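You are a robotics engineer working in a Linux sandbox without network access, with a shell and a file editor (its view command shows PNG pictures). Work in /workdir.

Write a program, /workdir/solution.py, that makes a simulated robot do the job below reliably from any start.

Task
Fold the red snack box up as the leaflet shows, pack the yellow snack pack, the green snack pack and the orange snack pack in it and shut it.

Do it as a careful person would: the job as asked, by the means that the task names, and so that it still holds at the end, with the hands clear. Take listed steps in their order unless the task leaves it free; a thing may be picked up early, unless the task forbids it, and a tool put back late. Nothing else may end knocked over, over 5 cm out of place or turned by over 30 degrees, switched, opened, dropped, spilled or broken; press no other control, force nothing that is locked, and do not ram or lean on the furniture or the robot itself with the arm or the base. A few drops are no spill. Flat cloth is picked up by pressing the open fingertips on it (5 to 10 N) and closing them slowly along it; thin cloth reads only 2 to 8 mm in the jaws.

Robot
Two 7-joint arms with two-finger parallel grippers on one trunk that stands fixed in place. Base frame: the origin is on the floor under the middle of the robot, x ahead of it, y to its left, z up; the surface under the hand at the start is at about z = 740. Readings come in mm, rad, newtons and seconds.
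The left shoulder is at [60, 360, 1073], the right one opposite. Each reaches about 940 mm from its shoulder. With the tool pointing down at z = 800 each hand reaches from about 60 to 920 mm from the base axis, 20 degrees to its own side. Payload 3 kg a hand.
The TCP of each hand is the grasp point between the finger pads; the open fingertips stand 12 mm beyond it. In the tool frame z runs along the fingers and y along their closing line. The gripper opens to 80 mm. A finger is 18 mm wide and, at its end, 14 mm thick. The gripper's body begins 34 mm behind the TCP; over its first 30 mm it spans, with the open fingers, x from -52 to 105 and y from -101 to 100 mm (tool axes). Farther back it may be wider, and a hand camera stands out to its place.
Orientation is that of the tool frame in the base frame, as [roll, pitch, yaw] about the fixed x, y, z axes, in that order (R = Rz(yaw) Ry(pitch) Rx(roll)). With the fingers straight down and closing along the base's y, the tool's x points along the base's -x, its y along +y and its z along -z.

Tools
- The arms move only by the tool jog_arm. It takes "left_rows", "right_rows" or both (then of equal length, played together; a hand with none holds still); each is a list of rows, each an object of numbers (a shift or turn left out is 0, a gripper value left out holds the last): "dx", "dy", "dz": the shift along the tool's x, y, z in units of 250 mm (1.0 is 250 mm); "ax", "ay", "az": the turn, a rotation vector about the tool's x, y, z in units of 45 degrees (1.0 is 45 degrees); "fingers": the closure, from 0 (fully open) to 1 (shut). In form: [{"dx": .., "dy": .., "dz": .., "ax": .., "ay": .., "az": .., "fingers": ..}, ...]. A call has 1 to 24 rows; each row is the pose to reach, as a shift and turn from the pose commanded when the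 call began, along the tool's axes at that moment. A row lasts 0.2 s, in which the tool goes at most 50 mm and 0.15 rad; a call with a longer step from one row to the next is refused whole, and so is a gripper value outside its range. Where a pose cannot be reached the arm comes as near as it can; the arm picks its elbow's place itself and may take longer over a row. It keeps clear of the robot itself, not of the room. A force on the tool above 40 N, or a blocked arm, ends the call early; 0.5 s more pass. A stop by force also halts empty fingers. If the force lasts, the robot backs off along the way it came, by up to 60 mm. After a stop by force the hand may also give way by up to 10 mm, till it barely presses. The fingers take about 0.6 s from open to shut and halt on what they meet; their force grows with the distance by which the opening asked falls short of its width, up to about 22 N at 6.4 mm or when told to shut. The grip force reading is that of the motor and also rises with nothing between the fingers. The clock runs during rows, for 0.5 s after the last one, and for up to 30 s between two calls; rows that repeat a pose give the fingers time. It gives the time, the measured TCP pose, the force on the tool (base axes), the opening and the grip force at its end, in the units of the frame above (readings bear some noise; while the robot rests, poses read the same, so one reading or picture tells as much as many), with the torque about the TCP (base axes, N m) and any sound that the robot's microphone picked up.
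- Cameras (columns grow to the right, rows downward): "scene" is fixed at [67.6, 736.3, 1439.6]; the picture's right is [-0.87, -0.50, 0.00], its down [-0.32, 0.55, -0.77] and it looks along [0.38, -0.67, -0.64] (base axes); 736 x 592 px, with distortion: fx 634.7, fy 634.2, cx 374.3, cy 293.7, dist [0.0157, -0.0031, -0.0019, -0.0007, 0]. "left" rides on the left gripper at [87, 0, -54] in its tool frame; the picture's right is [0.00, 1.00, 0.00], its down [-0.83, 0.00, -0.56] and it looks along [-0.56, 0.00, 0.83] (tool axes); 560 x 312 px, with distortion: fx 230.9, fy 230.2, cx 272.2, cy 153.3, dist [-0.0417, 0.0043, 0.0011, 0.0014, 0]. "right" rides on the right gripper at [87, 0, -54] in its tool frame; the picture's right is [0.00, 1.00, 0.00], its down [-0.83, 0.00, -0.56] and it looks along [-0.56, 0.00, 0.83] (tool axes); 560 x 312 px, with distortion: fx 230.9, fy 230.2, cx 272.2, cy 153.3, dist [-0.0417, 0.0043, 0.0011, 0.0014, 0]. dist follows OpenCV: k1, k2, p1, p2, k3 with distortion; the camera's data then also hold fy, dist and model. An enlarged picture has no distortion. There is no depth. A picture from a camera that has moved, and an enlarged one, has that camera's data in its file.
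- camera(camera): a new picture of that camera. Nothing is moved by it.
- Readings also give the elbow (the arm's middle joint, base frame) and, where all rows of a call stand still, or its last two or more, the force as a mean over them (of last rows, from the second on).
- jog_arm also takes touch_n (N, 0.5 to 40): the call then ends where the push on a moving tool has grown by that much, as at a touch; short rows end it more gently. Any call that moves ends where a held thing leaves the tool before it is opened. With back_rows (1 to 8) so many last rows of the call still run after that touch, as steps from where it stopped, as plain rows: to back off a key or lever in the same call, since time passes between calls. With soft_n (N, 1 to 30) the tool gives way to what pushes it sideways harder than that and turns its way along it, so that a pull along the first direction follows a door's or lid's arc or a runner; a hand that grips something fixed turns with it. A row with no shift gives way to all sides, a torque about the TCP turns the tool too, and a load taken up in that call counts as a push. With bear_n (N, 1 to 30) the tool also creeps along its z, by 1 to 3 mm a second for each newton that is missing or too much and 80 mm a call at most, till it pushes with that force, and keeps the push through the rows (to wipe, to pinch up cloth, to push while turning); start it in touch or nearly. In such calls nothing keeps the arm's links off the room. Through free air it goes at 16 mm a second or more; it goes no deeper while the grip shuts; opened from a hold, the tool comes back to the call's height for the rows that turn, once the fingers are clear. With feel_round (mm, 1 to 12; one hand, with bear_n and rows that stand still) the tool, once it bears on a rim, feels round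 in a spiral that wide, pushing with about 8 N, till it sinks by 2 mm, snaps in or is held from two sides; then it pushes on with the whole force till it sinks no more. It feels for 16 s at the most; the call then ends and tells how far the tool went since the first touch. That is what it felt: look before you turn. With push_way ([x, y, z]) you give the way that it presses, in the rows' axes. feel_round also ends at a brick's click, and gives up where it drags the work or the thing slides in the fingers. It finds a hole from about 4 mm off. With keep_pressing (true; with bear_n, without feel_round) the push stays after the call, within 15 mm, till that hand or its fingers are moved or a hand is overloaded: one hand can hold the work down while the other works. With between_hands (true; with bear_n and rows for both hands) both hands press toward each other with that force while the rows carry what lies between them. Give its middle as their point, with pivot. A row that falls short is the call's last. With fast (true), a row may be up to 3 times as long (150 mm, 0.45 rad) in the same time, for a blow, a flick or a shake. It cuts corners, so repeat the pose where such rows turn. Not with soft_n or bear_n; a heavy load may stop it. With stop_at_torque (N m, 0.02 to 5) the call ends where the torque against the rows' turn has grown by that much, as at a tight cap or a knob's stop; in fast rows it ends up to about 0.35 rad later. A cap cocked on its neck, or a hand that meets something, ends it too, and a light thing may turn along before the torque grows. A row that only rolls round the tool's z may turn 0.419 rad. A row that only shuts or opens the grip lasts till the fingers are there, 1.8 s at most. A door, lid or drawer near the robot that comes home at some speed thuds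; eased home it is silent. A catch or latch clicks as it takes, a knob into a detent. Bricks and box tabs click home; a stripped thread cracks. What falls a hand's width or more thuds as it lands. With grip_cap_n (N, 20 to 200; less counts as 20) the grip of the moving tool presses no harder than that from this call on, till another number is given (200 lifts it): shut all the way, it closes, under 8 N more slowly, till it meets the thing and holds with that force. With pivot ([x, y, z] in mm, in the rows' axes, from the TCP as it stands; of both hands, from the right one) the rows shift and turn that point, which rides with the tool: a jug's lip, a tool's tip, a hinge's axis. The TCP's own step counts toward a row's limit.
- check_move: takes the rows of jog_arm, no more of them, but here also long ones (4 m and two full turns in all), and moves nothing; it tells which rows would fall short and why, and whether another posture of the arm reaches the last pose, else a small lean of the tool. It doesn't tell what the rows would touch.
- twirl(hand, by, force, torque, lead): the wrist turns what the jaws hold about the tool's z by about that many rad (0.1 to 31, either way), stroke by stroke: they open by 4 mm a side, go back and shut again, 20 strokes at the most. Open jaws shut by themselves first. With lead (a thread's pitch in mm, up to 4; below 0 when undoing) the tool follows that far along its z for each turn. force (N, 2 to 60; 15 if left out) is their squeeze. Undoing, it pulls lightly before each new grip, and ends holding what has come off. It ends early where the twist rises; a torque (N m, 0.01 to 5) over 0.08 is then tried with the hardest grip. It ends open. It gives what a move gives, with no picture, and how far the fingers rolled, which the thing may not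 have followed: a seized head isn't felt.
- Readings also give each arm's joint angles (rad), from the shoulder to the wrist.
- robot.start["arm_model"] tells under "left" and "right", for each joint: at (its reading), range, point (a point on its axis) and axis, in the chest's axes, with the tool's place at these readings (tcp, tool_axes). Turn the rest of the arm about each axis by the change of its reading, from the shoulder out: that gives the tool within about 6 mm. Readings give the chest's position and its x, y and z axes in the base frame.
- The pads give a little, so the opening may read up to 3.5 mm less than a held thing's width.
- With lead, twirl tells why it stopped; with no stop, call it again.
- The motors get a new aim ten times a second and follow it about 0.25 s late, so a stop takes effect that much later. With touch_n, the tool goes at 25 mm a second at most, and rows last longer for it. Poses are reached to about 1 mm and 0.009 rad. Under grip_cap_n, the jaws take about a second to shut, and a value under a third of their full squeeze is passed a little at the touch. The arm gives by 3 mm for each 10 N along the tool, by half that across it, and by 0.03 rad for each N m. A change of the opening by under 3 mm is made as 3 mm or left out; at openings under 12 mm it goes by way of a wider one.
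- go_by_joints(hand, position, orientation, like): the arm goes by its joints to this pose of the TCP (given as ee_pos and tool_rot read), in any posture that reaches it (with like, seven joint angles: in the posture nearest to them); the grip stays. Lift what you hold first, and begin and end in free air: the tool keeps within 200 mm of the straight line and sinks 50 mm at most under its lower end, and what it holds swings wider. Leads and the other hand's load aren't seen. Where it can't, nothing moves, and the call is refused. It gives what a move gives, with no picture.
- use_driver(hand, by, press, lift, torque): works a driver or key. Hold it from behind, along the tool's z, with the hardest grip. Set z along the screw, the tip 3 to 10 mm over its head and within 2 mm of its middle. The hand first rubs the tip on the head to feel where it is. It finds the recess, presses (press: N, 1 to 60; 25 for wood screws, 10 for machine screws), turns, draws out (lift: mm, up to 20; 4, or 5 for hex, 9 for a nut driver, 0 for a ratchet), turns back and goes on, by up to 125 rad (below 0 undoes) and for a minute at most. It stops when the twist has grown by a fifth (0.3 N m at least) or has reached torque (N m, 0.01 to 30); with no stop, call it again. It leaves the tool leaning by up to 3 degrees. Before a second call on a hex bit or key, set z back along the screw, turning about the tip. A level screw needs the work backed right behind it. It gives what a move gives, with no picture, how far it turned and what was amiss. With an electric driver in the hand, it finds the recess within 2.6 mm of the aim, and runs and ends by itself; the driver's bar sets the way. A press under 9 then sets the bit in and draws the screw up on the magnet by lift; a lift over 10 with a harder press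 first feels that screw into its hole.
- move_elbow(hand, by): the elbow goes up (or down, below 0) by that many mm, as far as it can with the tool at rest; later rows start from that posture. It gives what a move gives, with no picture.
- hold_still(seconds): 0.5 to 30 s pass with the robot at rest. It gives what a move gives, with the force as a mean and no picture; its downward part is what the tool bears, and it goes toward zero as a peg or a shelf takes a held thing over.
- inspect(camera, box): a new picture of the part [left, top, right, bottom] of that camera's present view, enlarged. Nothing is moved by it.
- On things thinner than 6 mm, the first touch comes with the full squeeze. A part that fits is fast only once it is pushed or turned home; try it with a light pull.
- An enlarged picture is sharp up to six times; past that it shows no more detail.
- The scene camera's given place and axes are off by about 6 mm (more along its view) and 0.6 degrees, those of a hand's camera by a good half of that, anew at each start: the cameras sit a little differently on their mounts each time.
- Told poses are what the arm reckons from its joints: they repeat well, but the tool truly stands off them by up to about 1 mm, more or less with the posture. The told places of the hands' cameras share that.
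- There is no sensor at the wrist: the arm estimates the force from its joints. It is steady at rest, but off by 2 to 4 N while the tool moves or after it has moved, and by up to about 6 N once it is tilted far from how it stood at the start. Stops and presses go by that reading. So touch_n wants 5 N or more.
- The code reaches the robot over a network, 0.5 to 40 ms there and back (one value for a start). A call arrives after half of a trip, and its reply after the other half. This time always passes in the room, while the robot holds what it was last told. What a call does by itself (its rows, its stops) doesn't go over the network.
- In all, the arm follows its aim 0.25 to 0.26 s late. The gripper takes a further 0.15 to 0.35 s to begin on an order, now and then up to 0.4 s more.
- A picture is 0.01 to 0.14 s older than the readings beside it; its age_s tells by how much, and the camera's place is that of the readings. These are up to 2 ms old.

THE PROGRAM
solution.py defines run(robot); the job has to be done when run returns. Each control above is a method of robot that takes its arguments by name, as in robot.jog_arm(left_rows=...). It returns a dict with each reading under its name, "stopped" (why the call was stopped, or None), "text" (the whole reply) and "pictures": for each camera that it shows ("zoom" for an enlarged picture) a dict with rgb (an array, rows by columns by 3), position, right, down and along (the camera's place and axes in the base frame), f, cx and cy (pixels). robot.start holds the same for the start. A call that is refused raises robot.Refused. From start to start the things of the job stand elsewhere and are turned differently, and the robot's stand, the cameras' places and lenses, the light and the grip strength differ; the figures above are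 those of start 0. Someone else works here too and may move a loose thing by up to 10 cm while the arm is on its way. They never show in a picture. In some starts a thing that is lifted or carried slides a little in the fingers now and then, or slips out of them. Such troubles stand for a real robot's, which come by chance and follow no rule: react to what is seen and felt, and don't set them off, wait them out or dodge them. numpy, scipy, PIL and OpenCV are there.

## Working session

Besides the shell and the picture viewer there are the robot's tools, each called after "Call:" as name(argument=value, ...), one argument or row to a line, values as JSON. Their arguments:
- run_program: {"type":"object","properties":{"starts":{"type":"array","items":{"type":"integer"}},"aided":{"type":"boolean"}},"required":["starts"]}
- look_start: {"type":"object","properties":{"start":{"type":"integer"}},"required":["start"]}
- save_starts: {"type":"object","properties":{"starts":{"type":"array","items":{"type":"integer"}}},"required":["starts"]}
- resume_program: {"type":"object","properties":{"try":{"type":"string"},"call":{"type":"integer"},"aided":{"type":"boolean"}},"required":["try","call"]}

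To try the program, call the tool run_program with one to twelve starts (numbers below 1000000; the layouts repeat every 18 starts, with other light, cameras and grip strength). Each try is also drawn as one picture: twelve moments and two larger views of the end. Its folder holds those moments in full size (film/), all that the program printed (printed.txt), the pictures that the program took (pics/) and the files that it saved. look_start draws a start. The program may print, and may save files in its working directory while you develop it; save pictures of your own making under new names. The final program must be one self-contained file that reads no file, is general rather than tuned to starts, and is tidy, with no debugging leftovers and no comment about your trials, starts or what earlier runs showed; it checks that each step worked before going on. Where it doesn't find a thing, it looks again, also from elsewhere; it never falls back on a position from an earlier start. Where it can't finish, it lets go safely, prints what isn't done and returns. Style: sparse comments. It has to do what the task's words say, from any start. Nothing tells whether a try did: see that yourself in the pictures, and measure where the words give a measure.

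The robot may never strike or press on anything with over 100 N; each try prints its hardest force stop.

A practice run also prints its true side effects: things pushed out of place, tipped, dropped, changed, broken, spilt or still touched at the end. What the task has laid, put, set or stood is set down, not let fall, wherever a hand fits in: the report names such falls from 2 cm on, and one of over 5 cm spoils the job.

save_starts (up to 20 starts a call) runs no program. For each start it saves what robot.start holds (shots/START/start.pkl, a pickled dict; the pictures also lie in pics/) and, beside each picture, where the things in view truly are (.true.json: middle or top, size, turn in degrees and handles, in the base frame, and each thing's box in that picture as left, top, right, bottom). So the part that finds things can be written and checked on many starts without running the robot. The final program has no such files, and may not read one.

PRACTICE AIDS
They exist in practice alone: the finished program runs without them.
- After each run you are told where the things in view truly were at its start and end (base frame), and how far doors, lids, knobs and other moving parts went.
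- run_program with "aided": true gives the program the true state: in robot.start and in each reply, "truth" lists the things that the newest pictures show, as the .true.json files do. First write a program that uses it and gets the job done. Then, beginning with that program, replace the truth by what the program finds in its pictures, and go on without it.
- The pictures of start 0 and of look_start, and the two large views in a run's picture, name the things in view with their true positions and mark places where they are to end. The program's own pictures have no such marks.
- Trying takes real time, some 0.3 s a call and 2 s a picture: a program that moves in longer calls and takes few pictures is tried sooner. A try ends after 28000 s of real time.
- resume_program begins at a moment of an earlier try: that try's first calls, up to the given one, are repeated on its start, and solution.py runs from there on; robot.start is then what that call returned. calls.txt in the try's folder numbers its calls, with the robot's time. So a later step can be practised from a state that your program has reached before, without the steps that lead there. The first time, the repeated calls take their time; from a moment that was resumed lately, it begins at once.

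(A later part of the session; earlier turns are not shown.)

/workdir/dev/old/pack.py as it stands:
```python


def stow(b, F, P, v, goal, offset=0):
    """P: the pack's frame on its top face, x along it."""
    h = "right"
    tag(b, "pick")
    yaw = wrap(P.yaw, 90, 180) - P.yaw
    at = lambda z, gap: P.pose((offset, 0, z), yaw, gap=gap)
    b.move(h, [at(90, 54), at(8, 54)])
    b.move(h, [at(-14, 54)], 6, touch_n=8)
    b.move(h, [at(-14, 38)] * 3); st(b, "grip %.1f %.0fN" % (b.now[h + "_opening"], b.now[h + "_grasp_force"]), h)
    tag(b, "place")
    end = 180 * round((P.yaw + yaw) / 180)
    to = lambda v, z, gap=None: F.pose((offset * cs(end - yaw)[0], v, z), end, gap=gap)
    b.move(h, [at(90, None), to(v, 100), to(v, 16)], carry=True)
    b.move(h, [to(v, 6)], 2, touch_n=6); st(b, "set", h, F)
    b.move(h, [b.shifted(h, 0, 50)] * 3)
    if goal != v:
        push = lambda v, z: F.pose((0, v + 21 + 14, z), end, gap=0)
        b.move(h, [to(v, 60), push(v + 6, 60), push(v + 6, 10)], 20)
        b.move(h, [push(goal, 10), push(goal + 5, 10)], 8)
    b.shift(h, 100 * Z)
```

```bash
cd /workdir/dev && cat pack.py lid.py job.py main.py
```

```text
# ---------------------------------------------------------------- packing

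PACK_RIM = np.insert(beads(mirrored([(60, -21), (60, 21)])), 2, 0, axis=1)
# The tray's walls, thickened by the slant of the fingers; the back is open between the ears.
TRAY_RIM = np.array([(u, v, 0) for grow in (-11, 0, 11) for u, v in beads(mirrored([(87 + grow, -88 - grow), (87 + grow, 88 + grow)]))
                     if v < 0 or abs(u) > 27])


def plan_grip(P, obstacles):
    """The place along the pack, as near its middle as the fingers have room, and their gap."""
    x, y, _ = P.local(obstacles).T
    grips = [(0, 72)] + [(at, 54) for at in (0, -16, 16, -32, 32, -48, 48)]
    return max(grips, key=lambda grip: min(5, np.maximum(np.abs(x - grip[0]) - 9, np.abs(y) - grip[1] / 2 - 14).min()))


def move_pack(b, P, offset, gap, floor, F, v):
    """Takes the pack at P, reaching down to `floor` at most, and sets it down across the tray at v."""
    h, yaw = "right", wrap(P.yaw, 90, 180)
    end = 180 * round(yaw / 180)

    def over(z, gap=None):
        return P.pose((offset, 0, z), yaw - P.yaw, gap=gap)

    def inside(z):
        return F.pose((offset * cs(end + P.yaw - yaw)[0], v, z), end)

    b.move(h, [over(90, gap), over(60, gap), over(28, gap)], 30)
    b.move(h, [over(floor - 2)], 2.5, touch_n=7); st(b, "down", h, P)
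    if P.local(b.point(h))[2] > 10:
        raise Trouble("the fingers met something beside the pack")
    b.shift(h, 4 * Z)
    if not 39.3 < b.grip(h, 38) < 46:
        raise Trouble("no pack between the fingers")
    st(b, "grip %.1f %.0fN" % (b.opening(h), b.now["right_grasp_force"]), h, P)
    try:
        b.move(h, [over(72), inside(72), inside(18)], 25, carry=True); st(b, "over %.1f" % b.opening(h), h, F)
    finally:
        b.touch(h, F.local(b.point(h))[2] - 2); st(b, "set", h, F)
    b.grip(h, 50)
    b.shift(h, 70 * Z, 20)


def push_pack(b, F, v, goal):
    """Pushes the pack at v towards the front wall."""
    def at(v, z):
        return F.pose((0, v + 35, z), gap=0)

    b.move("right", [at(v + 7, 110), at(v + 7, 30)])
    if b.move("right", [at(v + 7, 10)], 3, touch_n=8):
        raise Trouble("no room behind the pack")
    b.move("right", [at(goal, 10), at(goal + 5, 10)], 8); st(b, "pushed", "right", F)
    b.shift("right", 80 * Z)


# ---------------------------------------------------------------- shutting

LID_U = 43


def on_lid(wall, lid, s, out=0.0):
    """(v, z) of the point s along the lid from its hinge and `out` off its middle plane."""
    c, n = cs(wall + lid)
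    return vec(91.8, 1.5) + 49 * vec(*cs(wall)) + s * vec(c, n) + out * vec(n, -c)


def bend(a):
    """The back wall's and the lid's angles when the lid is pushed up to a."""
    wall = min(90, a - min(a / 2, 9))
    return wall, a - wall


def lid_finger(F, a, off=0.0):
    """The left hand, open, with its rear finger under the end of the lid, which is raised by a."""
    lean = np.interp(a, (15, 25, 60, 112, 135, 155, 180), (55, 62, 62, 62, 66, 53, 24))
    s = np.interp(a, (55, 100), (158, 146))
    if lean > 180 - a:
        return F.pose((LID_U, *on_lid(*bend(a), s - 14, 1.5)), 0, (0, lean), 80, (0, 54, 12))
    p = on_lid(*bend(a), 174.5, 1.5) - (174.5 - s) * vec(*cs(max(a, 90 - lean))) + off * vec(*cs(-lean))
    return F.pose((LID_U, *p), 0, (0, lean), 80, (0, 40, 12))


def raise_lid(b, F):
    """The right hand lifts the lid by a wing; the left takes it over and creases the back wall."""
    def wing(a, height=22, gap=0):
        return F.pose((-81.5, *on_lid(*bend(a), 95, -height)), 90, (0, -12 - a), gap)

    b.go({"right": [wing(0, 110, 22)], "left": [F.pose((LID_U, 400, 110), 0, (0, 30), 80)]})
    for h in HANDS:
        b.swing(h, b.shifted(h))
    b.move("right", [wing(0, 50, 22)])
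    b.move("right", [wing(0, 22, 22)], 10)
    b.grip("right", 0); st(b, "pinched %.1f" % b.opening("right"), "right", F)
    b.move("right", [wing(a) for a in np.linspace(1, 15, 7)]); st(b, "lifted", "right", F)
    p, R, gap = lid_finger(F, 15, 7)
    b.move("left", [(p + F.R @ vec(0, 40, 10), R, gap), (p, R, gap)], 25)
    b.move("left", [lid_finger(F, 15.3)], 3); st(b, "under", "left", F, (0, 40, 12))
    b.grip("right", 20)
    b.move("right", [wing(15, 80, 20)], 25); st(b, "let go")
    pinch_front(b, F, -35); st(b, "anchored")
    b.move("left", [lid_finger(F, a) for a in np.linspace(17, 60, 15)]); st(b, "60", "left", F, (0, 40, 12))
    b.move("left", [lid_finger(F, a) for a in np.linspace(64, 112, 15)]); st(b, "112", "left", F, (0, 40, 12))
    b.wait(3)
    b.move("left", [lid_finger(F, a) for a in np.linspace(108, 62, 12)]); st(b, "62", "left", F, (0, 40, 12))
    free_front(b); st(b, "free")


def straddle(F, lid, back=0.0, wall=True):
    """The left hand with its front finger on the lid and its rear one behind the back wall."""
    e = 90 - lid
    depth = (on_lid(90, lid, 0, 1.5) - (93.3, 38)) @ vec(*cs(e))[::-1]
    tilt = np.degrees(np.arcsin(depth / 80))
    p = vec(93.3, 38) + 80 * vec(-cs(e + tilt)[0], cs(e + tilt)[1]) + back * vec(cs(e)[0], -cs(e)[1])
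    return F.pose((LID_U, *p), 0, (0, e + (tilt if wall else -2)), 80, (0, -40, 12))


def close_lid(b, F):
    """The left hand brings the lid down; the right keeps the box from sliding, then steers the flap in."""
    def guide(v, z, lean=20):
        return F.pose((0, v, z), 90, (0, -lean), 80, (-9, 0, 12))

    def slide(k):
        return F.pose((LID_U, *on_lid(90, 45 + 17 * k, 132 - 72 * k, 1.5)), 0, (0, 66 - 38 * k), 80, (0, 54, 12))

    b.move("right", [guide(-110, 90), guide(-104, 47, 42)])
    b.move("right", [guide(-93.5, 47, 42)], 5); st(b, "stop", "right", F, (-9, 0, 12))
    b.move("left", [lid_finger(F, a) for a in np.linspace(66, 112, 12)]); st(b, "112", "left", F, (0, 54, 12))
    b.move("left", [lid_finger(F, a) for a in np.linspace(115, 135, 7)]); st(b, "135", "left", F, (0, 54, 12))
    b.move("left", [slide(k) for k in np.linspace(0.1, 1, 10)]); st(b, "slid", "left", F, (0, 54, 12))
    b.move("left", [straddle(F, 62, -78, False), straddle(F, 66, 12, False)], 10); st(b, "slid 2", "left", F, (0, -40, 12))
    b.move("left", [straddle(F, 67, 12), straddle(F, 68)], 4); st(b, "straddle", "left", F, (0, -40, 12))
    b.move("right", [guide(-112, 52, 42), guide(-112, 90), guide(-100, 90)], 20)
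    b.move("right", [guide(-88, 89), guide(-72, 84)], 3); st(b, "flap in", "right", F, (-9, 0, 12))
    for angles in (range(69, 77), range(77, 84)):
        b.go({"left": [straddle(F, a) for a in angles],
              "right": [guide(np.interp(a, (68, 76, 79, 83), (-72, -75, -75, -78)), np.interp(a, (68, 76), (84, 61))) for a in angles]}); st(b, "tuck", "right", F, (-9, 0, 12))
    b.move("right", [guide(-100, 63), guide(-130, 110)], 15); st(b, "away")
    b.move("left", [straddle(F, a) for a in range(84, 94)]); st(b, "home", "left", F, (0, -40, 12))
    b.shift("left", F.R @ vec(0, 1, 8), 2); st(b, "8 up")
    b.shift("left", F.R @ vec(0, 10, 25), 4); st(b, "33 up")
    b.shift("left", F.R @ vec(0, 120, 100)); st(b, "left off")


# ---------------------------------------------------------------- the job

PLACE = ("x", "y", "yaw")
SIDES = ("near side", "far side")
EARS = {(su, sv): f"{END[su]} {wall} ear" for su in END for sv, wall in ((-1, "front"), (1, "back"))}
# distance, yaw and lean of the hands' looks at the box
LOOKS = {"left": ((320, 0, (22, 0)), (430, 0, (12, 0)), (340, -90, (0, -15))),
         "right": ((320, 90, (0, 15)), (400, 90, (0, 0)), (340, 180, (-15, 0)))}
SURVEY = (("left", -40, 320, 0, (22, 0)), ("left", 200, 320, 0, (14, 0)), ("left", 0, 300, -90, (0, -15)), ("left", 40, 320, -180, (0, 0)),
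          ("right", -40, 320, 90, (0, 15)), ("right", -200, 320, 180, (-15, 0)), ("right", -90, 300, 90, (0, 0)))
SEARCH = ((-290, 350, 90, (0, 20)), (-290, 380, 180, (-15, 0)), (-260, 350, 90, (0, 0)), (-420, 380, 90, (0, 15)), (0, 380, 90, (0, 15)))


class Job:
    def __init__(self, robot):
        self.b = Bot(robot)
        self.box = {"x": 500.0, "y": 100.0, "z": TABLE + BOARD[2], "yaw": 0.0}
        self.board = None
        self.packs = {}

    @property
    def F(self):
        return Frame((self.box["x"], self.box["y"], self.box["z"]), self.box["yaw"])

    def look(self, hand, target, far, yaw, lean):
        self.b.park("left" if hand == "right" else "right")
        self.b.fly(hand, aim(target, far, yaw, lean))
        return self.b.look(hand)

    def fit(self, view, panels=()):
        state, share = fit_box([view], self.box, PLACE + panels)
        if share < 0.9:
            state, share = max((state, share), fit_box([view], search_box(view, self.box, panels), PLACE + panels), key=lambda fit: fit[1])
        seen(self, view, state, share, panels)
        if share > 0.8:
            self.box = state
        return share > 0.8

    def see(self, *panels, hand="left", v=40, first=0):
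        """Brings the box's place and the angles of these panels up to date."""
        for look in (LOOKS[hand] * 2)[first:]:
            before = self.F
            view = self.look(hand, before.world((0, v, 0)), *look)
            if self.fit(view, panels) and np.linalg.norm(self.F.o - before.o) < 40:
                return view
        raise Trouble("the box is not to be made out")

    def let_go(self):
        """Frees the hands; one that holds the card down does so till the other is clear."""
        b = self.b
        if b.holder:
            with suppress(Trouble):
                b.bear(b.holder, 15, keep_pressing=True)
        for h in sorted(HANDS, key=lambda h: h == b.holder):
            if b.pose(h)[0][2] < 900:
                if h != b.holder:
                    with suppress(Trouble):
                        b.grip(h, min(80, b.opening(h) + 45))
                        b.shift(h, -45 * b.cmd[h][1][:, 2], 15)
                with suppress(Trouble):
                    b.release(h)

    def repeat(self, what, act, done, tries=3):
        """Acts until `done` finds the step done."""
        for _ in range(tries):
            try:
                act()
            except Trouble as why:
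                print(f"{what}: {why}"); fail(self)
                self.let_go()
            if done():
                return
        raise Trouble(f"could not {what}")

    def survey(self):
        """Finds the blank and the board. The flat blank, seen from many sides, also shows how the cameras really sit."""
        for target in ((500, 150), (500, -20), (620, 150), (440, 300)):
            overview = self.look("left", vec(*target, self.box["z"]), 430, 0, (12, 0))
            if self.fit(overview):
                break
        self.see()
        self.box["z"] = feel_board(self.b, self.F)
        for _ in range(3):
            views = [self.look(hand, self.F.world((0, v, 0)), *look) for hand, v, *look in SURVEY]
            state, share = fit_box(views, self.box, PLACE, HANDS); seen(self, views[-1], state, share, ()); print(self.b.mounts)
            if share > 0.9:
                self.box = state
                self.board = find_board([overview] + views, self.F.o)[1]; rep(self, "board")
                return
            self.see()
        raise Trouble("the blank is not to be made out")

    def spot(self, name, views):
        """Goes through the views until one shows the whole pack; tells whether it was seen at all."""
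        self.packs.pop(name, None)
        for view, centre, reach in views:
            for other in PACKS:
                P, whole = find_pack(view, other, centre, reach)
                known = self.packs.get(other)
                if P and (whole or not known or np.linalg.norm(P.o - known.o) > 40):
                    self.packs[other] = P
                if whole and other == name:
                    views = None
            rep(self, "packs")
            if views is None:
                break
        return name in self.packs

    def search(self, name):
        places = [(self.F.world((0, v, 0)), look) for v, *look in SEARCH]
        if name not in self.packs and not self.spot(name, ((self.look("right", at, *look), at, 320) for at, look in places)):
            raise Trouble(f"the {name} pack is not to be found")
        return self.packs[name]

    def close_in(self, name):
        """Brings the right hand over a pack; returns the pack's frame as seen from there."""
        for _ in range(3):
            P = self.search(name)
            leans = ((0, 0), (0, 22), (22 if P.o[0] < 470 else -22, 0))
            if self.spot(name, ((self.look("right", P.o, 230, wrap(P.yaw, 90, 180), lean), P.o, 200) for lean in leans)):
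                return self.packs[name]
        raise Trouble(f"the {name} pack is not to be made out")

    def work_place(self, room, lane=0):
        """A place for the box that is clear of the leaflet and in easy reach, with the packs `room` before its middle
        and `lane` more where a finger has to come down."""
        self.packs.clear()
        u, v, _ = self.board.local(np.vstack([self.search(name).world(PACK_RIM) for name in PACKS])).T
        least = (v + room + lane * (np.abs(u + 70) < 45)).max()
        liked = self.board.local((self.box["x"], min(self.box["y"], 150), 0))[1]
        return self.board.sub((-70, max(least, liked), 0), 0)

    def place_blank(self):
        goal = self.work_place(212, 34); print("goal", goal.o, goal.yaw)

        def drag():
            u, v, _ = goal.local(self.F.o)
            drag_blank(self.b, [self.F, goal.sub((u, max(v, 0), 0), self.F.yaw - goal.yaw), goal.sub((0, max(v, 0), 0), 0), goal])
            self.box.update(x=goal.o[0], y=goal.o[1], yaw=goal.yaw)

        def there():
            self.see()
            u, v, _ = goal.local(self.F.o)
            return abs(u) < 10 and -5 < v < 20 and abs(self.F.yaw - goal.yaw) < 4

        if not there():
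            self.repeat("draw the blank clear", drag, there, 5)

    def stand_up(self, su, kind, v, hinge, width, least):
        name = f"{END[su]} {kind}"
        loose = (EARS[su, -1], EARS[su, 1]) if kind == "side" else ()

        def upright():
            self.box.update({name: 85, **dict.fromkeys(loose, -30)})
            self.see(name, *loose, v=max(v, 0) + 20)
            return self.box[name] > least

        self.repeat(f"stand the {name} up", lambda: fold_lengthwise(self.b, self.F, su, v, hinge, width), upright)

    def fold_sides(self):
        for su in END:
            self.stand_up(su, "side", -30, 86.5, 48.5, 78)

    def fold_ears(self):
        shares = {"right": [(-1, -1), (1, -1)], "left": [(1, 1)]}
        in_reach = np.linalg.norm(self.F.world((-66, 125, 0))[:2] - SHOULDER["right"]) < 785
        shares["right" if in_reach else "left"].append((-1, 1))
        self.box.update(dict.fromkeys(EARS.values(), -30))
        for h, corners in shares.items():
            def due():
                return [(*corner, self.box[EARS[corner]]) for corner in corners if self.box[EARS[corner]] < 78]

            def turned():
                self.box.update({EARS[corner]: 90 for corner in corners})
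                view = self.see(*SIDES, v=0)
                self.box.update({EARS[corner]: ear_angle(view, self.box, EARS[corner]) for corner in corners}); rep(self, "ears")
                return not due()

            self.repeat("turn the ears in", lambda: fold_ears(self.b, h, self.F, due()), turned)

    def fold_front(self):
        def locked():
            self.box.update(front=90, rim=90, inner=90)
            self.see("front", v=0)
            return self.box["front"] > 82

        self.repeat("lock the front wall", lambda: fold_front(self.b, self.F), locked)
        self.repeat("seat the front wall", lambda: seat_front(self.b, self.F), locked)

    def stow(self, name, v, goal):
        def carry():
            P = self.close_in(name)
            others = [Q.world(PACK_RIM) for Q in self.packs.values() if Q is not P]
            offset, gap = plan_grip(P, np.vstack(others + [self.F.world(TRAY_RIM)])); print("offset", offset, gap)
            on_board = (np.abs(self.board.local(P.o)[:2]) < vec(*BOARD[:2]) / 2).all()
            move_pack(self.b, P, offset, gap, 0 if on_board else -BOARD[2], self.F, v)

        def place():
            return self.F.local(self.packs[name].o)

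        def lies_inside():
            return (self.spot(name, ((self.see(hand="right", v=0, first=k), self.F.o + 3 * Z, 150) for k in range(3)))
                    and (np.abs(place()[:2]) < (11, 75)).all() and abs(wrap(self.packs[name].yaw - self.F.yaw, 0, 180)) < 12)

        self.repeat(f"pack the {name} pack", carry, lies_inside, 5)
        self.repeat(f"push the {name} pack home", lambda: push_pack(self.b, self.F, place()[1], goal), lambda: lies_inside() and place()[1] < goal + 10)

    def pack(self):
        if self.box["y"] > 170:
            self.move_tray(*self.work_place(150).o[:2])
        for name, v, goal in zip(PACKS, (26, 26, 60), (-44, 0, 44)):
            self.stow(name, v, goal)

    def move_tray(self, x, y):
        goal = Frame((x, y, self.box["z"]), self.board.yaw)

        def draw():
            draw_tray(self.b, self.F, goal)
            self.box.update(x=x, y=y, yaw=goal.yaw)

        def there():
            self.see(v=150)
            return np.linalg.norm(self.F.o - goal.o) < 15

        if np.linalg.norm(self.F.o - goal.o) > 15:
            self.repeat("draw the tray into reach", draw, there)

    def fold_lid(self):
        x, y, _ = self.board.o
        self.move_tray(x - 70, max(y - 265, -80))
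        for su in END:
            self.stand_up(su, "wing", 205, 82, 39, 85)

        def creased():
            self.box["flap"] = 70
            self.see("flap", v=230)
            return self.box["flap"] > 58

        self.repeat("crease the flap", lambda: crease_flap(self.b, self.F), creased)
        if self.box["x"] < 420:
            self.move_tray(min(x + 10, 460), self.box["y"])

    def shut(self):
        def close():
            raise_lid(self.b, self.F)
            close_lid(self.b, self.F)

        def closed():
            self.box.update(back=90, lid=90, flap=88)
            self.see("back", "lid", v=0)
            return self.box["back"] + self.box["lid"] > 175

        self.repeat("shut the lid", close, closed, 1)


def run(robot):
    job = Job(robot)
    steps = [("find the blank", job.survey), ("draw the blank clear", job.place_blank),
             ("fold the sides", job.fold_sides), ("fold the ears", job.fold_ears), ("lock the front wall", job.fold_front),
             ("pack the snacks", job.pack), ("fold the wings and the flap", job.fold_lid), ("shut the lid", job.shut)]
    steps = resume(job, steps)
    try:
        while steps:
            mark(job, steps[0][0])
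            steps[0][1]()
            steps.pop(0)
    except Trouble as why:
        print(f"Stopped: {why}. Not done: {', '.join(name for name, _ in steps)}.")
    try:
        job.let_go()
        for h in HANDS:
            job.b.park(h)
    except Trouble as why:
        print(f"The hands are not parked: {why}")
    finish(job)

_inner = run
def run(robot):
    try: _inner(robot)
    except Exception:
        pickle.dump(LOG, open("views.pkl", "wb")); raise
```

Call:
run_program(
  starts=[3,0,17,5],
  aided=true,
)

```text
start 3: the program ran to its end; ended at 135 s after 87 calls; force stops 1, the hardest at 41 N; side effects: none; picture: runs/055_start3/film.png
truly, at the start (base frame, mm): red snack box middle [432.0, 202.0, 753.0], turned 0.0 degrees; yellow snack pack middle [563.0, -95.0, 762.0], turned -63.0 degrees; red snack box inside top [432.0, 203.0, 755.0], turned 0.0 degrees; green snack pack middle [431.0, -92.0, 762.0], turned -92.0 degrees; orange snack pack middle [294.0, -81.0, 762.0], turned -100.0 degrees; red snack box right back ear middle [543.0, 317.0, 753.0], turned to 0.0 degrees (shut 90.0, open 0.0); red snack box right side middle [543.0, 201.0, 753.0], turned to 0.0 degrees (shut 90.0, open 0.0); red snack box right lid wing middle [533.0, 432.0, 753.0], turned to 0.0 degrees (shut 90.0, open 0.0); red snack box back wall middle [432.0, 318.0, 753.0], turned to -0.0 degrees (shut 90.0, open 0.0); order box board middle [432.0, 208.0, 746.0], turned -90.0 degrees; red snack box lid middle [432.0, 429.0, 753.0], turned to 0.0 degrees (shut 90.0, open 0.0); order box leaflet middle [800.0, 113.0, 873.0], turned -72.0 degrees; red snack box right front ear middle [542.0, 84.0, 753.0], turned to -0.0 degrees (shut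 90.0, open 0.0); red snack box left back ear middle [321.0, 318.0, 753.0], turned to 0.0 degrees (shut 90.0, open 0.0); red snack box front wall middle [431.0, 85.0, 753.0], turned to -0.0 degrees (shut 90.0, open 0.0); red snack box lid flap middle [432.0, 535.0, 753.0], turned to 0.0 degrees (shut 90.0, open 0.0)
truly, at the end (base frame, mm): red snack box middle [367.0, 218.0, 753.0], turned 0.0 degrees; yellow snack pack middle [563.0, -95.0, 762.0], turned -63.0 degrees; red snack box inside top [367.0, 219.0, 755.0], turned 0.0 degrees; green snack pack middle [431.0, -92.0, 762.0], turned -92.0 degrees; orange snack pack middle [294.0, -81.0, 762.0], turned -100.0 degrees; red snack box left side middle [281.0, 218.0, 778.0], turned to 91.4 degrees (shut 90.0, open 0.0); red snack box left front ear middle [263.0, 107.0, 778.0], turned to -38.0 degrees (shut 90.0, open 0.0); red snack box left back ear middle [265.0, 328.0, 778.0], turned to -38.4 degrees (shut 90.0, open 0.0); red snack box right side middle [478.0, 217.0, 754.0], turned to 1.4 degrees (shut 90.0, open 0.0); order box board middle [432.0, 208.0, 746.0], turned -90.0 degrees; red snack box right front ear middle [478.0, 100.0, 754.0], turned to 0.0 degrees (shut 90.0, open 0.0); red snack box front wall middle [367.0, 101.0, 754.0], turned to 0.2 degrees (shut 90.0, open 0.0); red snack box wall top middle [366.0, 74.0, 754.0], turned to -0.0 degrees (shut 90.0, open 0.0); red snack box right back ear middle [479.0, 333.0, 754.0], turned to 0.1 degrees (shut 90.0, open 0.0); red snack box inner wall middle [366.0, 46.0, 754.0], turned to -0.0 degrees (shut 90.0, open 0.0); red snack box back wall middle [368.0, 334.0, 753.0], turned to -0.0 degrees (shut 90.0, open 0.0)
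truly, parts that move: red snack box right back ear turns from 90 (shut) to 0 (open) degrees: 0 at the start, 0 to 0.1 on the way, 0.1 at the end; red snack box right side turns from 90 (shut) to 0 (open) degrees: 0 at the start, 0 to 1.4 on the way, 1.4 at the end; red snack box right lid wing turns from 90 (shut) to 0 (open) degrees: 0 at the start, 0 to 0 on the way, 0 at the end; red snack box back wall turns from 90 (shut) to 0 (open) degrees: -0 at the start, -0 to -0 on the way, -0 at the end; red snack box lid turns from 90 (shut) to 0 (open) degrees: 0 at the start, 0 to 0 on the way, 0 at the end; red snack box right front ear turns from 90 (shut) to 0 (open) degrees: -0 at the start, -0 to -0 on the way, 0 at the end; red snack box left back ear turns from 90 (shut) to 0 (open) degrees: 0 at the start, -72.2 to 0.1 on the way, -38.4 at the end; red snack box front wall turns from 90 (shut) to 0 (open) degrees: -0 at the start, -0 to 0.4 on the way, 0.2 at the end
 0.0
SEE#11 l share 1.00 at 431.2 201.1 -0.1 err -0.8 0.1 -0.1 
dragged t=54 [365.6 249.1 754.8] F[ 6.7  0.7 13.3] box 372,212,753 y0 t0 
SEE#12 l share 0.99 at 369.6 212.6 -0.2 err -1.4 0.6 -0.2 
   ! t=63.0 stopped in row 2 (left hand): the force on the tool passed its limit at 41 N  L[ 0.9 -0.8 -0.9] R[-1.4  0.  -1.3]
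draw the blank clear: stopped in row 2 (left hand): the force on the tool passed its limit at 41 N (the readings are from after the stop); the commanded pose is now the measured one
FAIL call 42 t=63 box 371,212,753 y0 t0 
SEE#13 l share 0.99 at 369.4 212.1 -0.3 err -1.6 0.1 -0.3 
dragged t=76 [364.9 249.9 754.9] F[ 7.4  0.  14.2] box 367,218,753 y0 t0 
SEE#14 l share 0.99 at 364.1 218.0 -0.1 err -0.9 0.0 -0.1 
=== fold the sides call 56 t=80
in z0=-3.8 t=98 [-46.1   9.5  -3.5] F[-7.3  0.2 -0.7] box 365,218,753 y0 t0 
up t=101 [-27.9   8.8  32.1] F[-9.2 -3.1  0.2] box 367,217,753 y0 t0 nS=47
out t=103 box 367,217,753 y0 t0 nS=19
53 t=106 [-25.5   9.3  31.6] F[-6.1 -0.6 -2.2] box 368,217,753 y0 t0 nS=48
top t=115 [39.6 10.8 17. ] F[-3.5 -4.4 13.8] box 368,218,753 y0 t0 nS=159 nFE=-70 nBE=-70
held t=118 [39.7 10.9 16.8] F[-3.7 -4.3 13.8] box 368,218,753 y0 t0 nFE=-71 nBE=-72
   ! t=120.6 right hand out of reach, approached as far as the arm can: row 9 (row 9: the arm would meet the other arm; short by 10.0 mm and 0.0 rad)
   ! t=120.6 right off by [  6.2   0.2 -55.9] F [-1.2 -0.1  0. ]
stand the near side up: out of reach
FAIL call 71 t=121 box 368,218,753 y0 t0 nS=92 nFE=-38 nBE=-38
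   ! t=125.1 right hand out of reach, approached as far as the arm can: row 1 (row 1: the arm would meet the other arm; short by 15.0 mm and 0.0 rad)
   ! t=125.1 right off by [ 15.1  -0.  -43.1] F [-1.   0.8  0.2]
   ! t=125.8 right hand out of reach, approached as far as the arm can: row 1 (row 1: the arm would meet the other arm; short by 12.0 mm and 0.0 rad)
   ! t=125.8 right off by [  0.1   0.  -70. ] F [-1.   0.7  0.2]
   ! t=127.8 right hand out of reach, approached as far as the arm can: row 1 (row 1: the arm would meet the other arm; short by 13.0 mm and 0.0 rad)
   ! t=127.8 right off by [ -63.   190.  -116.1] F [-2.3 -0.2  0.7]
Stopped: out of reach. Not done: fold the sides, fold the ears, lock the front wall, pack the snacks, fold the wings and the flap, shut the lid.
The hands are not parked: go_by_joints was refused: it found no way there; nothing moved
end t=135 box 367,218,753 y0 t0 nS=91 fS=1 nFE=-38 fFE=0 nBE=-38 fBE=0 FW=0 WT=-0 IW=-0 BW=-0

start 0: the program ran to its end; ended at 925 s after 452 calls; force stops 2, the hardest at 40 N; side effects: none; picture: runs/055_start0/film.png
truly, at the start (base frame, mm): red snack box middle [435.0, 100.0, 753.0], turned -5.0 degrees; yellow snack pack middle [572.0, -180.0, 762.0], turned -95.0 degrees; red snack box inside top [435.0, 102.0, 755.0], turned -5.0 degrees; green snack pack middle [419.0, -254.0, 762.0], turned -88.0 degrees; orange snack pack middle [360.0, -230.0, 762.0], turned -89.0 degrees; order box leaflet middle [758.0, 45.0, 873.0], turned -79.0 degrees; red snack box right back ear middle [556.0, 205.0, 753.0], turned to 0.0 degrees (shut 90.0, open 0.0); red snack box right side middle [545.0, 90.0, 753.0], turned to 0.0 degrees (shut 90.0, open 0.0); red snack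 box right lid wing middle [557.0, 320.0, 753.0], turned to 0.0 degrees (shut 90.0, open 0.0); red snack box inner wall middle [418.0, -70.0, 753.0], turned to 0.0 degrees (shut 90.0, open 0.0); red snack box back wall middle [446.0, 216.0, 753.0], turned to -0.0 degrees (shut 90.0, open 0.0); red snack box wall top middle [421.0, -43.0, 753.0], turned to -0.0 degrees (shut 90.0, open 0.0); order box board middle [445.0, 70.0, 746.0], turned -90.0 degrees; red snack box lid middle [456.0, 327.0, 753.0], turned to 0.0 degrees (shut 90.0, open 0.0); red snack box right front ear middle [534.0, -27.0, 753.0], turned to -0.0 degrees (shut 90.0, open 0.0); red snack box front wall middle [424.0, -15.0, 753.0], turned to -0.0 degrees (shut 90.0, open 0.0)
truly, at the end (base frame, mm): red snack box middle [452.0, -77.0, 753.0], turned 0.0 degrees; red snack box inside top [452.0, -76.0, 755.0], turned 0.0 degrees; red snack box wall top middle [451.0, -166.0, 802.0], turned to 90.6 degrees (shut 90.0, open 0.0); red snack box front wall middle [451.0, -169.0, 778.0], turned to 89.4 degrees (shut 90.0, open 0.0); red snack box lid flap middle [452.0, -158.0, 783.0], turned to 87.2 degrees (shut 90.0, open 0.0); red snack box inner wall middle [452.0, -162.0, 778.0], turned to 88.6 degrees (shut 90.0, open 0.0); red snack box lid middle [452.0, -70.0, 803.0], turned to 92.4 degrees (shut 90.0, open 0.0); red snack box left lid wing middle [370.0, -73.0, 784.0], turned to 90.1 degrees (shut 90.0, open 0.0); red snack box left side middle [366.0, -77.0, 778.0], turned to 90.9 degrees (shut 90.0, open 0.0); red snack box right lid wing middle [532.0, -74.0, 784.0], turned to 93.7 degrees (shut 90.0, open 0.0); red snack box right side middle [538.0, -78.0, 778.0], turned to 90.6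 degrees (shut 90.0, open 0.0); red snack box left back ear middle [393.0, 11.0, 778.0], turned to 89.5 degrees (shut 90.0, open 0.0); red snack box back wall middle [452.0, 15.0, 778.0], turned to 87.4 degrees (shut 90.0, open 0.0)
truly, parts that move: red snack box right back ear turns from 90 (shut) to 0 (open) degrees: 0 at the start, -59.6 to 153.3 on the way, 89.5 at the end; red snack box right side turns from 90 (shut) to 0 (open) degrees: 0 at the start, 0 to 155 on the way, 90.6 at the end; red snack box right lid wing turns from 90 (shut) to 0 (open) degrees: 0 at the start, 0 to 160.9 on the way, 93.7 at the end; red snack box inner wall turns from 90 (shut) to 0 (open) degrees: 0 at the start, -1 to 108.8 on the way, 88.6 at the end; red snack box back wall turns from 90 (shut) to 0 (open) degrees: -0 at the start, -0.4 to 90.5 on the way, 87.4 at the end; red snack box wall top turns from 90 (shut) to 0 (open) degrees: -0 at the start, -0.1 to 98.1 on the way, 90.6 at the end; red snack box lid turns from 90 (shut) to 0 (open) degrees: 0 at the start, 0 to 92.5 on the way, 92.4 at the end; red snack box right front ear turns from 90 (shut) to 0 (open) degrees: -0 at the start, -52.1 to 154.2 on the way, 89.6 at the end
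0.0 fW=94(94)
in z0=0.2 t=785 [-39.    9.3   0.7] F[ 1.4 14.9  1.5] box 376,-77,753 y0 t0 
up t=788 [-22.2   9.9  30.8] F[-0.6 14.6 10.1] box 376,-78,753 y0 t0 FL=51
out t=790 box 376,-78,753 y0 t0 FL=22
53 t=792 [-19.3   9.5  23.9] F[ 0.5  2.8 -2.1] box 376,-78,753 y0 t0 FL=55
top t=800 [19.1  9.6 25.5] F[4.2 0.7 4.1] box 376,-78,753 y0 t0 FL=129
held t=802 [19.1  9.6 25.5] F[4.3 0.6 4. ] box 377,-78,753 y0 t0 
rest t=805 box 377,-77,753 y0 t0 FL=74
SEE#38 l share 1.00 at 376.6 -77.6 0.0 err -0.4 0.4 0.0 FL=72(74)
pinched 9.6 t=826 [ -1.5 -89.4  25.5] F[-0.5  0.1  0.2] box 376,-77,754 y0 t0 IW=87
drawn t=830 box 452,-77,753 y1 t0 WT=92
SEE#39 l share 0.99 at 452.4 -76.1 0.6 err 0.4 0.9 -0.4 
=== shut the lid call 409 t=839
pinched 2.9 t=850 [-81.6 235.5  23.6] F[-1.1  1.3 -1.9] box 452,-77,753 y1 t0 nW=90
lifted t=852 [-81.6 226.7  53.8] F[ 0.7  1.8 -2. ] box 452,-76,754 y1 t0 BW=7 LID=8
under t=855 [ 43.  295.5  42.3] F[ 2.6 -0.4  2.9] box 452,-76,753 y1 t0 
let go t=858 box 452,-77,754 y1 t0 
anchored t=865 box 452,-74,754 y1 t0  bw~8
60 t=868 [ 42.9 201.8 173.6] F[-0.6  0.2  0.3] box 452,-73,754 y1 t0 LID=13 bw~49
112 t=872 [ 42.4  38.2 185. ] F[3.1 0.5 1.4] box 451,-73,754 y1 t0 LID=23 bw~91
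62 t=878 [ 42.9 194.6 176.9] F[ 2.8 -1.2  1. ] box 451,-73,754 y1 t0 LID=10 bw~53
free t=880 box 451,-73,753 y1 t0  bw~53
stop t=885 [ -0.8 -92.7  47.1] F[ 1.   0.7 -0.1] box 451,-73,753 y1 t0  bw~53
112 t=888 [ 42.2  44.3 172.9] F[ 3.  -0.3  1.9] box 451,-74,753 y1 t0 LID=23 bw~91
135 t=890 [ 42.9  -0.8 143.6] F[ 2.5 -0.6  2.6] box 452,-74,753 y0 t0 LID=45 bw~91
slid t=893 [43.  38.7 79.6] F[ 2.3 -1.6  2.5] box 452,-73,753 y0 t0 LID=63 bw~91
slid 2 t=896 [42.5 36.1 75.4] F[ 2.4 -0.9  1.2] box 451,-73,753 y0 t0 BW=90 LID=67
straddle t=898 [42.1 25.1 77.8] F[0.8 1.9 1.2] box 451,-75,753 y0 t0 
flap in t=902 [  0.1 -71.5  84. ] F[-0.8 -1.4 -1.3] box 451,-76,753 y0 t0 LID=69 FL=112
tuck t=905 [ -0.6 -74.6  61.1] F[0.7 0.4 0.5] box 452,-76,753 y0 t0 LID=76 FL=115
tuck t=907 [ -0.1 -78.3  60.8] F[ 0.2 -1.1 -3. ] box 452,-77,753 y0 t0 LID=82 FL=117
away t=908 box 452,-77,753 y0 t0 LID=84 FL=94
home t=911 [42.5 13.5 48.7] F[1.1 0.5 6. ] box 452,-77,753 y0 t0 LID=92 FL=88
8 up t=912 box 452,-77,753 y0 t0 BW=88
33 up t=914 box 452,-77,753 y0 t0 
left off t=916 box 452,-77,753 y0 t0  bw~87
SEE#40 l share 1.00 at 451.5 -77.3 -0.2 err -0.5 -0.3 -0.2 BW=88(87) LID=91(92)
end t=925 box 452,-77,753 y0 t0 nS=91 fS=91 nFE=90 fFE=90 FW=89 WT=91 IW=89 LID=92 nW=90 fW=94 FL=87 bw~87

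start 17: the program ran to its end; ended at 858 s after 411 calls; force stops 0; side effects: none; picture: runs/055_start17/film.png
truly, at the start (base frame, mm): red snack box middle [512.0, 243.0, 753.0], turned -2.0 degrees; yellow snack pack middle [623.0, -132.0, 762.0], turned -87.0 degrees; red snack box inside top [512.0, 244.0, 755.0], turned -2.0 degrees; green snack pack middle [554.0, -160.0, 762.0], turned 80.0 degrees; orange snack pack middle [459.0, -28.0, 762.0], turned -144.0 degrees; red snack box back wall middle [516.0, 359.0, 753.0], turned to -0.0 degrees (shut 90.0, open 0.0); red snack box inner wall middle [506.0, 71.0, 753.0], turned to 0.0 degrees (shut 90.0, open 0.0); red snack box left back ear middle [406.0, 362.0, 753.0], turned to 0.0 degrees (shut 90.0, open 0.0); red snack box left side middle [401.0, 246.0, 753.0], turned to 0.0 degrees (shut 90.0, open 0.0); red snack box right back ear middle [627.0, 354.0, 753.0], turned to 0.0 degrees (shut 90.0, open 0.0); red snack box wall top middle [507.0, 98.0, 753.0], turned to -0.0 degrees (shut 90.0, open 0.0); red snack box right side middle [623.0, 239.0, 753.0], turned to 0.0 degrees (shut 90.0, open 0.0); red snack box right front ear middle [619.0, 121.0, 753.0], turned to -0.0 degrees (shut 90.0, open 0.0); red snack box lid middle [520.0, 470.0, 753.0], turned to -0.0 degrees (shut 90.0, open 0.0); order box board middle [539.0, 168.0, 746.0], turned -90.0 degrees; red snack box front wall middle [508.0, 126.0, 753.0], turned to -0.0 degrees (shut 90.0, open 0.0)
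truly, at the end (base frame, mm): red snack box middle [474.0, -79.0, 753.0], turned -2.0 degrees; red snack box inside top [474.0, -78.0, 755.0], turned -2.0 degrees; red snack box wall top middle [471.0, -168.0, 803.0], turned to 90.2 degrees (shut 90.0, open 0.0); red snack box front wall middle [471.0, -171.0, 778.0], turned to 89.4 degrees (shut 90.0, open 0.0); red snack box left front ear middle [414.0, -166.0, 778.0], turned to 89.6 degrees (shut 90.0, open 0.0); red snack box inner wall middle [472.0, -164.0, 778.0], turned to 89.0 degrees (shut 90.0, open 0.0); red snack box lid flap middle [472.0, -160.0, 776.0], turned to 85.1 degrees (shut 90.0, open 0.0); red snack box lid middle [474.0, -72.0, 799.0], turned to 94.6 degrees (shut 90.0, open 0.0); red snack box left side middle [387.0, -77.0, 778.0], turned to 89.9 degrees (shut 90.0, open 0.0); red snack box left lid wing middle [392.0, -73.0, 780.0], turned to 89.9 degrees (shut 90.0, open 0.0); red snack box right side middle [560.0, -82.0, 778.0], turned to 90.3 degrees (shut 90.0, open 0.0); red snack box right lid wing middle [554.0, -77.0, 780.0], turned to 95.2 degrees (shut 90.0, open 0.0); red snack box left back ear middle [417.0, 11.0, 778.0], turned to 89.4 degrees (shut 90.0, open 0.0); red snack box back wall middle [477.0, 13.0, 778.0], turned to 87.6 degrees (shut 90.0, open 0.0); order box board middle [540.0, 168.0, 746.0], turned -90.0 degrees
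truly, parts that move: red snack box back wall turns from 90 (shut) to 0 (open) degrees: -0 at the start, -8.9 to 90.5 on the way, 87.6 at the end; red snack box inner wall turns from 90 (shut) to 0 (open) degrees: 0 at the start, 0 to 110 on the way, 89 at the end; red snack box left back ear turns from 90 (shut) to 0 (open) degrees: 0 at the start, -70 to 153.8 on the way, 89.4 at the end; red snack box left side turns from 90 (shut) to 0 (open) degrees: 0 at the start, 0 to 158.3 on the way, 89.9 at the end; red snack box right back ear turns from 90 (shut) to 0 (open) degrees: 0 at the start, -60.4 to 153.3 on the way, 89.5 at the end; red snack box wall top turns from 90 (shut) to 0 (open) degrees: -0 at the start, -0.1 to 98.4 on the way, 90.2 at the end; red snack box right side turns from 90 (shut) to 0 (open) degrees: 0 at the start, 0 to 155.2 on the way, 90.3 at the end; red snack box right front ear turns from 90 (shut) to 0 (open) degrees: -0 at the start, -53 to 147.7 on the way, 89.6 at the end
.8 12. ] F[-2.1  1.5  9.9] box 474,-79,753 y0 t0 fW=165
rest t=713 box 474,-79,754 y0 t0 fW=95
SEE#35 l share 0.99 at 472.7 -77.7 -0.6 err -1.3 1.3 -0.6 fW=96(95)
in z0=0.2 t=743 [-38.2   8.6   0.1] F[-2.9 12.8 -0.3] box 474,-79,753 y0 t0 
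up t=746 [-22.2   9.2  29.3] F[-1.6  6.   2.8] box 474,-79,753 y0 t0 FL=53
out t=747 box 474,-79,753 y0 t0 FL=23
53 t=750 [-19.4   8.9  23.7] F[-0.6  0.2 -3.3] box 474,-79,753 y0 t0 FL=54
top t=757 [19.2  9.9 25.8] F[-2.7  1.6  4.1] box 475,-79,753 y0 t0 FL=128
held t=760 [19.4 10.  25.6] F[-2.4  1.4  3.7] box 475,-78,753 y0 t0 
rest t=763 box 475,-78,753 y0 t0 FL=73
SEE#36 l share 1.00 at 473.5 -77.8 -0.6 err -0.5 1.2 -0.6 FL=72(73)
=== shut the lid call 369 t=775
pinched 2.9 t=784 [-82.3 235.6  22.9] F[ 0.4 -2.1  0.6] box 474,-79,753 y0 t0 nW=90
lifted t=786 [-81.9 225.9  53.4] F[ 0.2 -2.5 -1.1] box 474,-80,754 y-1 t0 BW=8 LID=7
under t=789 [ 43.6 295.7  42.8] F[-2.  -0.3  0.3] box 474,-80,754 y-1 t0 
let go t=792 box 474,-80,753 y-1 t0 
anchored t=798 box 474,-77,753 y-1 t0  bw~8
60 t=802 [ 43.2 202.8 174.6] F[-2.4  2.1 -0.3] box 474,-78,754 y-1 t0 LID=13 bw~48
112 t=806 [ 43.7  38.7 185.9] F[-2.   1.2 -0.1] box 474,-78,754 y-1 t0 LID=21 bw~91
62 t=812 [ 43.6 195.  177.9] F[-2.  -0.9  1.4] box 474,-78,753 y-1 t0 LID=10 bw~53
free t=815 box 474,-78,753 y-1 t0 WT=90 bw~53
stop t=820 [ -1.1 -93.9  45.9] F[ 0.4 -2.6 -0.6] box 474,-78,753 y-1 t0  bw~53
112 t=823 [ 42.8  44.9 173.1] F[-2.7 -0.5  1.2] box 474,-78,753 y-1 t0 LID=21 bw~91
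135 t=824 [ 43.2  -0.4 144.4] F[-0.6 -0.4 -0.1] box 474,-78,753 y-1 t0 LID=44 bw~91
slid t=827 [44.3 39.5 79.4] F[-1.7  0.3  0. ] box 474,-77,753 y-1 t0 LID=62 bw~91
slid 2 t=830 [43.9 36.9 76.9] F[-1.1 -1.7  1.8] box 474,-77,753 y-1 t0 BW=90 LID=65
straddle t=832 [44.1 24.9 79.4] F[-1.1  0.3 -0.5] box 474,-78,753 y-1 t0 LID=67
flap in t=836 [ -0.9 -73.   82.8] F[-0.3 -3.  -0.3] box 474,-79,753 y-2 t0 FL=109
tuck t=838 [ -1.2 -75.6  60. ] F[ 0.7 -2.6 -0.5] box 474,-79,753 y-2 t0 BW=88 LID=78
tuck t=840 [ -0.8 -78.5  59.9] F[ 0.  -3.4 -0.8] box 474,-79,753 y-2 t0 LID=86 FL=103
away t=842 box 474,-79,753 y-2 t0 FL=91
home t=844 [44.  13.8 48.9] F[-0.5 -0.1 -0.4] box 474,-79,753 y-2 t0 LID=95 FL=85
8 up t=846 box 474,-79,753 y-2 t0 
33 up t=848 box 474,-79,753 y-2 t0 
left off t=849 box 474,-79,753 y-2 t0  bw~88
SEE#37 l share 0.99 at 473.0 -78.6 -1.5 err -1.0 0.4 0.5 BW=88(88) LID=91(95)
end t=858 box 474,-79,753 y-2 t0 nS=90 fS=90 nFE=90 fFE=90 FW=89 WT=90 IW=89 LID=95 nW=90 fW=95 FL=85 bw~88

start 5: the program ran to its end; ended at 504 s after 253 calls; force stops 3, the hardest at 47 N; side effects: none; picture: runs/055_start5/film.png
truly, at the start (base frame, mm): red snack box middle [636.0, 153.0, 753.0], turned -1.0 degrees; yellow snack pack middle [758.0, -195.0, 762.0], turned 14.0 degrees; red snack box inside top [636.0, 155.0, 755.0], turned -1.0 degrees; green snack pack middle [720.0, -82.0, 762.0], turned 11.0 degrees; orange snack pack middle [479.0, -183.0, 762.0], turned -68.0 degrees; red snack box left side middle [525.0, 154.0, 753.0], turned to 0.0 degrees (shut 90.0, open 0.0); red snack box left back ear middle [526.0, 270.0, 753.0], turned to 0.0 degrees (shut 90.0, open 0.0); red snack box left front ear middle [524.0, 37.0, 753.0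], turned to -0.0 degrees (shut 90.0, open 0.0); order box board middle [636.0, 160.0, 746.0], turned -91.0 degrees; red snack box back wall middle [637.0, 270.0, 753.0], turned to -0.0 degrees (shut 90.0, open 0.0); red snack box front wall middle [635.0, 37.0, 753.0], turned to -0.0 degrees (shut 90.0, open 0.0); red snack box inner wall middle [635.0, -18.0, 753.0], turned to 0.0 degrees (shut 90.0, open 0.0); red snack box wall top middle [635.0, 9.0, 753.0], turned to -0.0 degrees (shut 90.0, open 0.0); red snack box left lid wing middle [537.0, 385.0, 753.0], turned to 0.0 degrees (shut 90.0, open 0.0); red snack box right side middle [747.0, 152.0, 753.0], turned to 0.0 degrees (shut 90.0, open 0.0); red snack box lid middle [638.0, 381.0, 753.0], turned to 0.0 degrees (shut 90.0, open 0.0)
truly, at the end (base frame, mm): red snack box middle [566.0, 174.0, 753.0], turned -2.0 degrees; yellow snack pack middle [759.0, -195.0, 762.0], turned 14.0 degrees; red snack box inside top [566.0, 175.0, 755.0], turned -2.0 degrees; green snack pack middle [721.0, -82.0, 762.0], turned 11.0 degrees; orange snack pack middle [480.0, -182.0, 762.0], turned -68.0 degrees; red snack box left lid wing middle [472.0, 407.0, 754.0], turned to 0.1 degrees (shut 90.0, open 0.0); red snack box lid flap middle [576.0, 507.0, 754.0], turned to 0.2 degrees (shut 90.0, open 0.0); red snack box lid middle [573.0, 401.0, 753.0], turned to 0.0 degrees (shut 90.0, open 0.0); red snack box left back ear middle [510.0, 264.0, 778.0], turned to 89.0 degrees (shut 90.0, open 0.0); red snack box back wall middle [570.0, 290.0, 753.0], turned to -0.0 degrees (shut 90.0, open 0.0); red snack box right lid wing middle [674.0, 401.0, 754.0], turned to 0.2 degrees (shut 90.0, open 0.0); red snack box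 right back ear middle [628.0, 261.0, 778.0], turned to 88.6 degrees (shut 90.0, open 0.0); red snack box left side middle [480.0, 176.0, 778.0], turned to 90.4 degrees (shut 90.0, open 0.0)
truly, parts that move: red snack box left side turns from 90 (shut) to 0 (open) degrees: 0 at the start, 0 to 156.5 on the way, 90.4 at the end; red snack box left back ear turns from 90 (shut) to 0 (open) degrees: 0 at the start, -64.4 to 153.2 on the way, 89 at the end; red snack box left front ear turns from 90 (shut) to 0 (open) degrees: -0 at the start, -64.4 to 154.7 on the way, 89.3 at the end; red snack box back wall turns from 90 (shut) to 0 (open) degrees: -0 at the start, -0.5 to 2.2 on the way, -0 at the end; red snack box front wall turns from 90 (shut) to 0 (open) degrees: -0 at the start, -2.2 to 90.5 on the way, 41.5 at the end; red snack box inner wall turns from 90 (shut) to 0 (open) degrees: 0 at the start, 0 to 77.8 on the way, 43.7 at the end; red snack box wall top turns from 90 (shut) to 0 (open) degrees: -0 at the start, -0.1 to 98.4 on the way, 56.2 at the end; red snack box left lid wing turns from 90 (shut) to 0 (open) degrees: 0 at the start, 0 to 0.1 on the way, 0.1 at the end
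 y-1 t0 FW=52 WT=57 IW=44
SEE#17 l share 0.94 at 561.9 159.5 -1.1 err -0.1 0.5 -0.1 FW=50(52)
in z0=-0.0 t=431 [ -10.6 -204.9    2. ] F[-2.  -5.5  5.8] box 562,158,753 y-1 t0 FW=60 WT=64
18 t=432 [ -11.2 -198.9   25.8] F[-0.2  0.7  1.3] box 562,158,753 y-1 t0 FW=52 WT=57
55 t=434 [ -11.4 -156.8   68.3] F[ 0.2 -1.8  1.9] box 562,158,753 y-1 t0 
90 t=438 [ -10.8 -130.    65.8] F[-1.4 -3.9  0.7] box 562,158,753 y-1 t0 
roll t=438 [ -10.8 -116.4   62.5] F[-0.7 -2.9  1.9] box 562,158,753 y-1 t0 
roll t=439 [ -11.3 -104.3   55.9] F[-1.4 -2.   1.2] box 562,158,753 y-1 t0 
roll t=440 [-11.3 -97.5  54. ] F[ -5.5 -10.7  12.6] box 562,158,753 y-1 t0 FW=56 WT=54 IW=46
roll t=441 [-11.2 -91.   57. ] F[-10.3 -16.1  29.2] box 562,158,753 y-1 t0 FW=65 WT=34 IW=58
   ! t=442.3 stopped in row 2 (right hand): the force on the tool passed its limit at 45 N  L[-0.1  1.6  3.3] R[-0.3 -1.5  1. ]
lock the front wall: stopped in row 2 (right hand): the force on the tool passed its limit at 45 N (the readings are from after the stop); the commanded pose is now the measured one
FAIL call 214 t=442 box 564,168,754 y-1 t0 FW=62 IW=62
SEE#18 l share 0.95 at 563.6 169.2 -1.2 err -0.4 1.2 -0.2 FW=46(52)
in z0=-0.2 t=474 [ -11.1 -204.1    2.1] F[ 1.  -4.4  5. ] box 564,168,753 y-1 t0 FW=59 WT=69 IW=44
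18 t=476 [ -11.7 -199.4   26.2] F[ 1.1 -0.7  1.9] box 564,168,753 y-1 t0 FW=52 WT=56
55 t=478 [ -11.6 -156.1   68. ] F[ 0.6 -0.4  1.7] box 564,168,753 y-1 t0 
90 t=481 [ -11.4 -129.2   65. ] F[-1.9 -2.3  2.8] box 564,168,753 y-1 t0 
roll t=482 [ -12.1 -116.2   63.1] F[-2.3 -2.2  2.6] box 564,168,753 y-1 t0 
roll t=483 [ -11.6 -104.2   56.1] F[-0.3  0.1  3.3] box 564,168,753 y-1 t0 
roll t=484 [-11.  -98.1  56.3] F[ -5.4 -11.6  18. ] box 564,168,753 y-1 t0 FW=56 IW=41
roll t=485 [-11.1 -91.   59.6] F[-12.8 -17.5  33.8] box 565,168,753 y-1 t0 FW=65 WT=46 IW=43
   ! t=485.6 stopped in row 2 (right hand): the force on the tool passed its limit at 47 N  L[1.5 1.4 1.3] R[-0.7 -2.6  4.5]
lock the front wall: stopped in row 2 (right hand): the force on the tool passed its limit at 47 N (the readings are from after the stop); the commanded pose is now the measured one
FAIL call 239 t=486 box 566,174,753 y-2 t0 FW=49 WT=63 IW=45
SEE#19 l share 0.95 at 566.1 174.7 -1.7 err 0.1 0.7 0.3 FW=31(42)
Stopped: could not lock the front wall. Not done: lock the front wall, pack the snacks, fold the wings and the flap, shut the lid.
end t=504 box 566,174,753 y-2 t0 nS=90 nBE=89 fBE=89 BW=-0 LID=0 nW=0 fW=0 FL=0
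```

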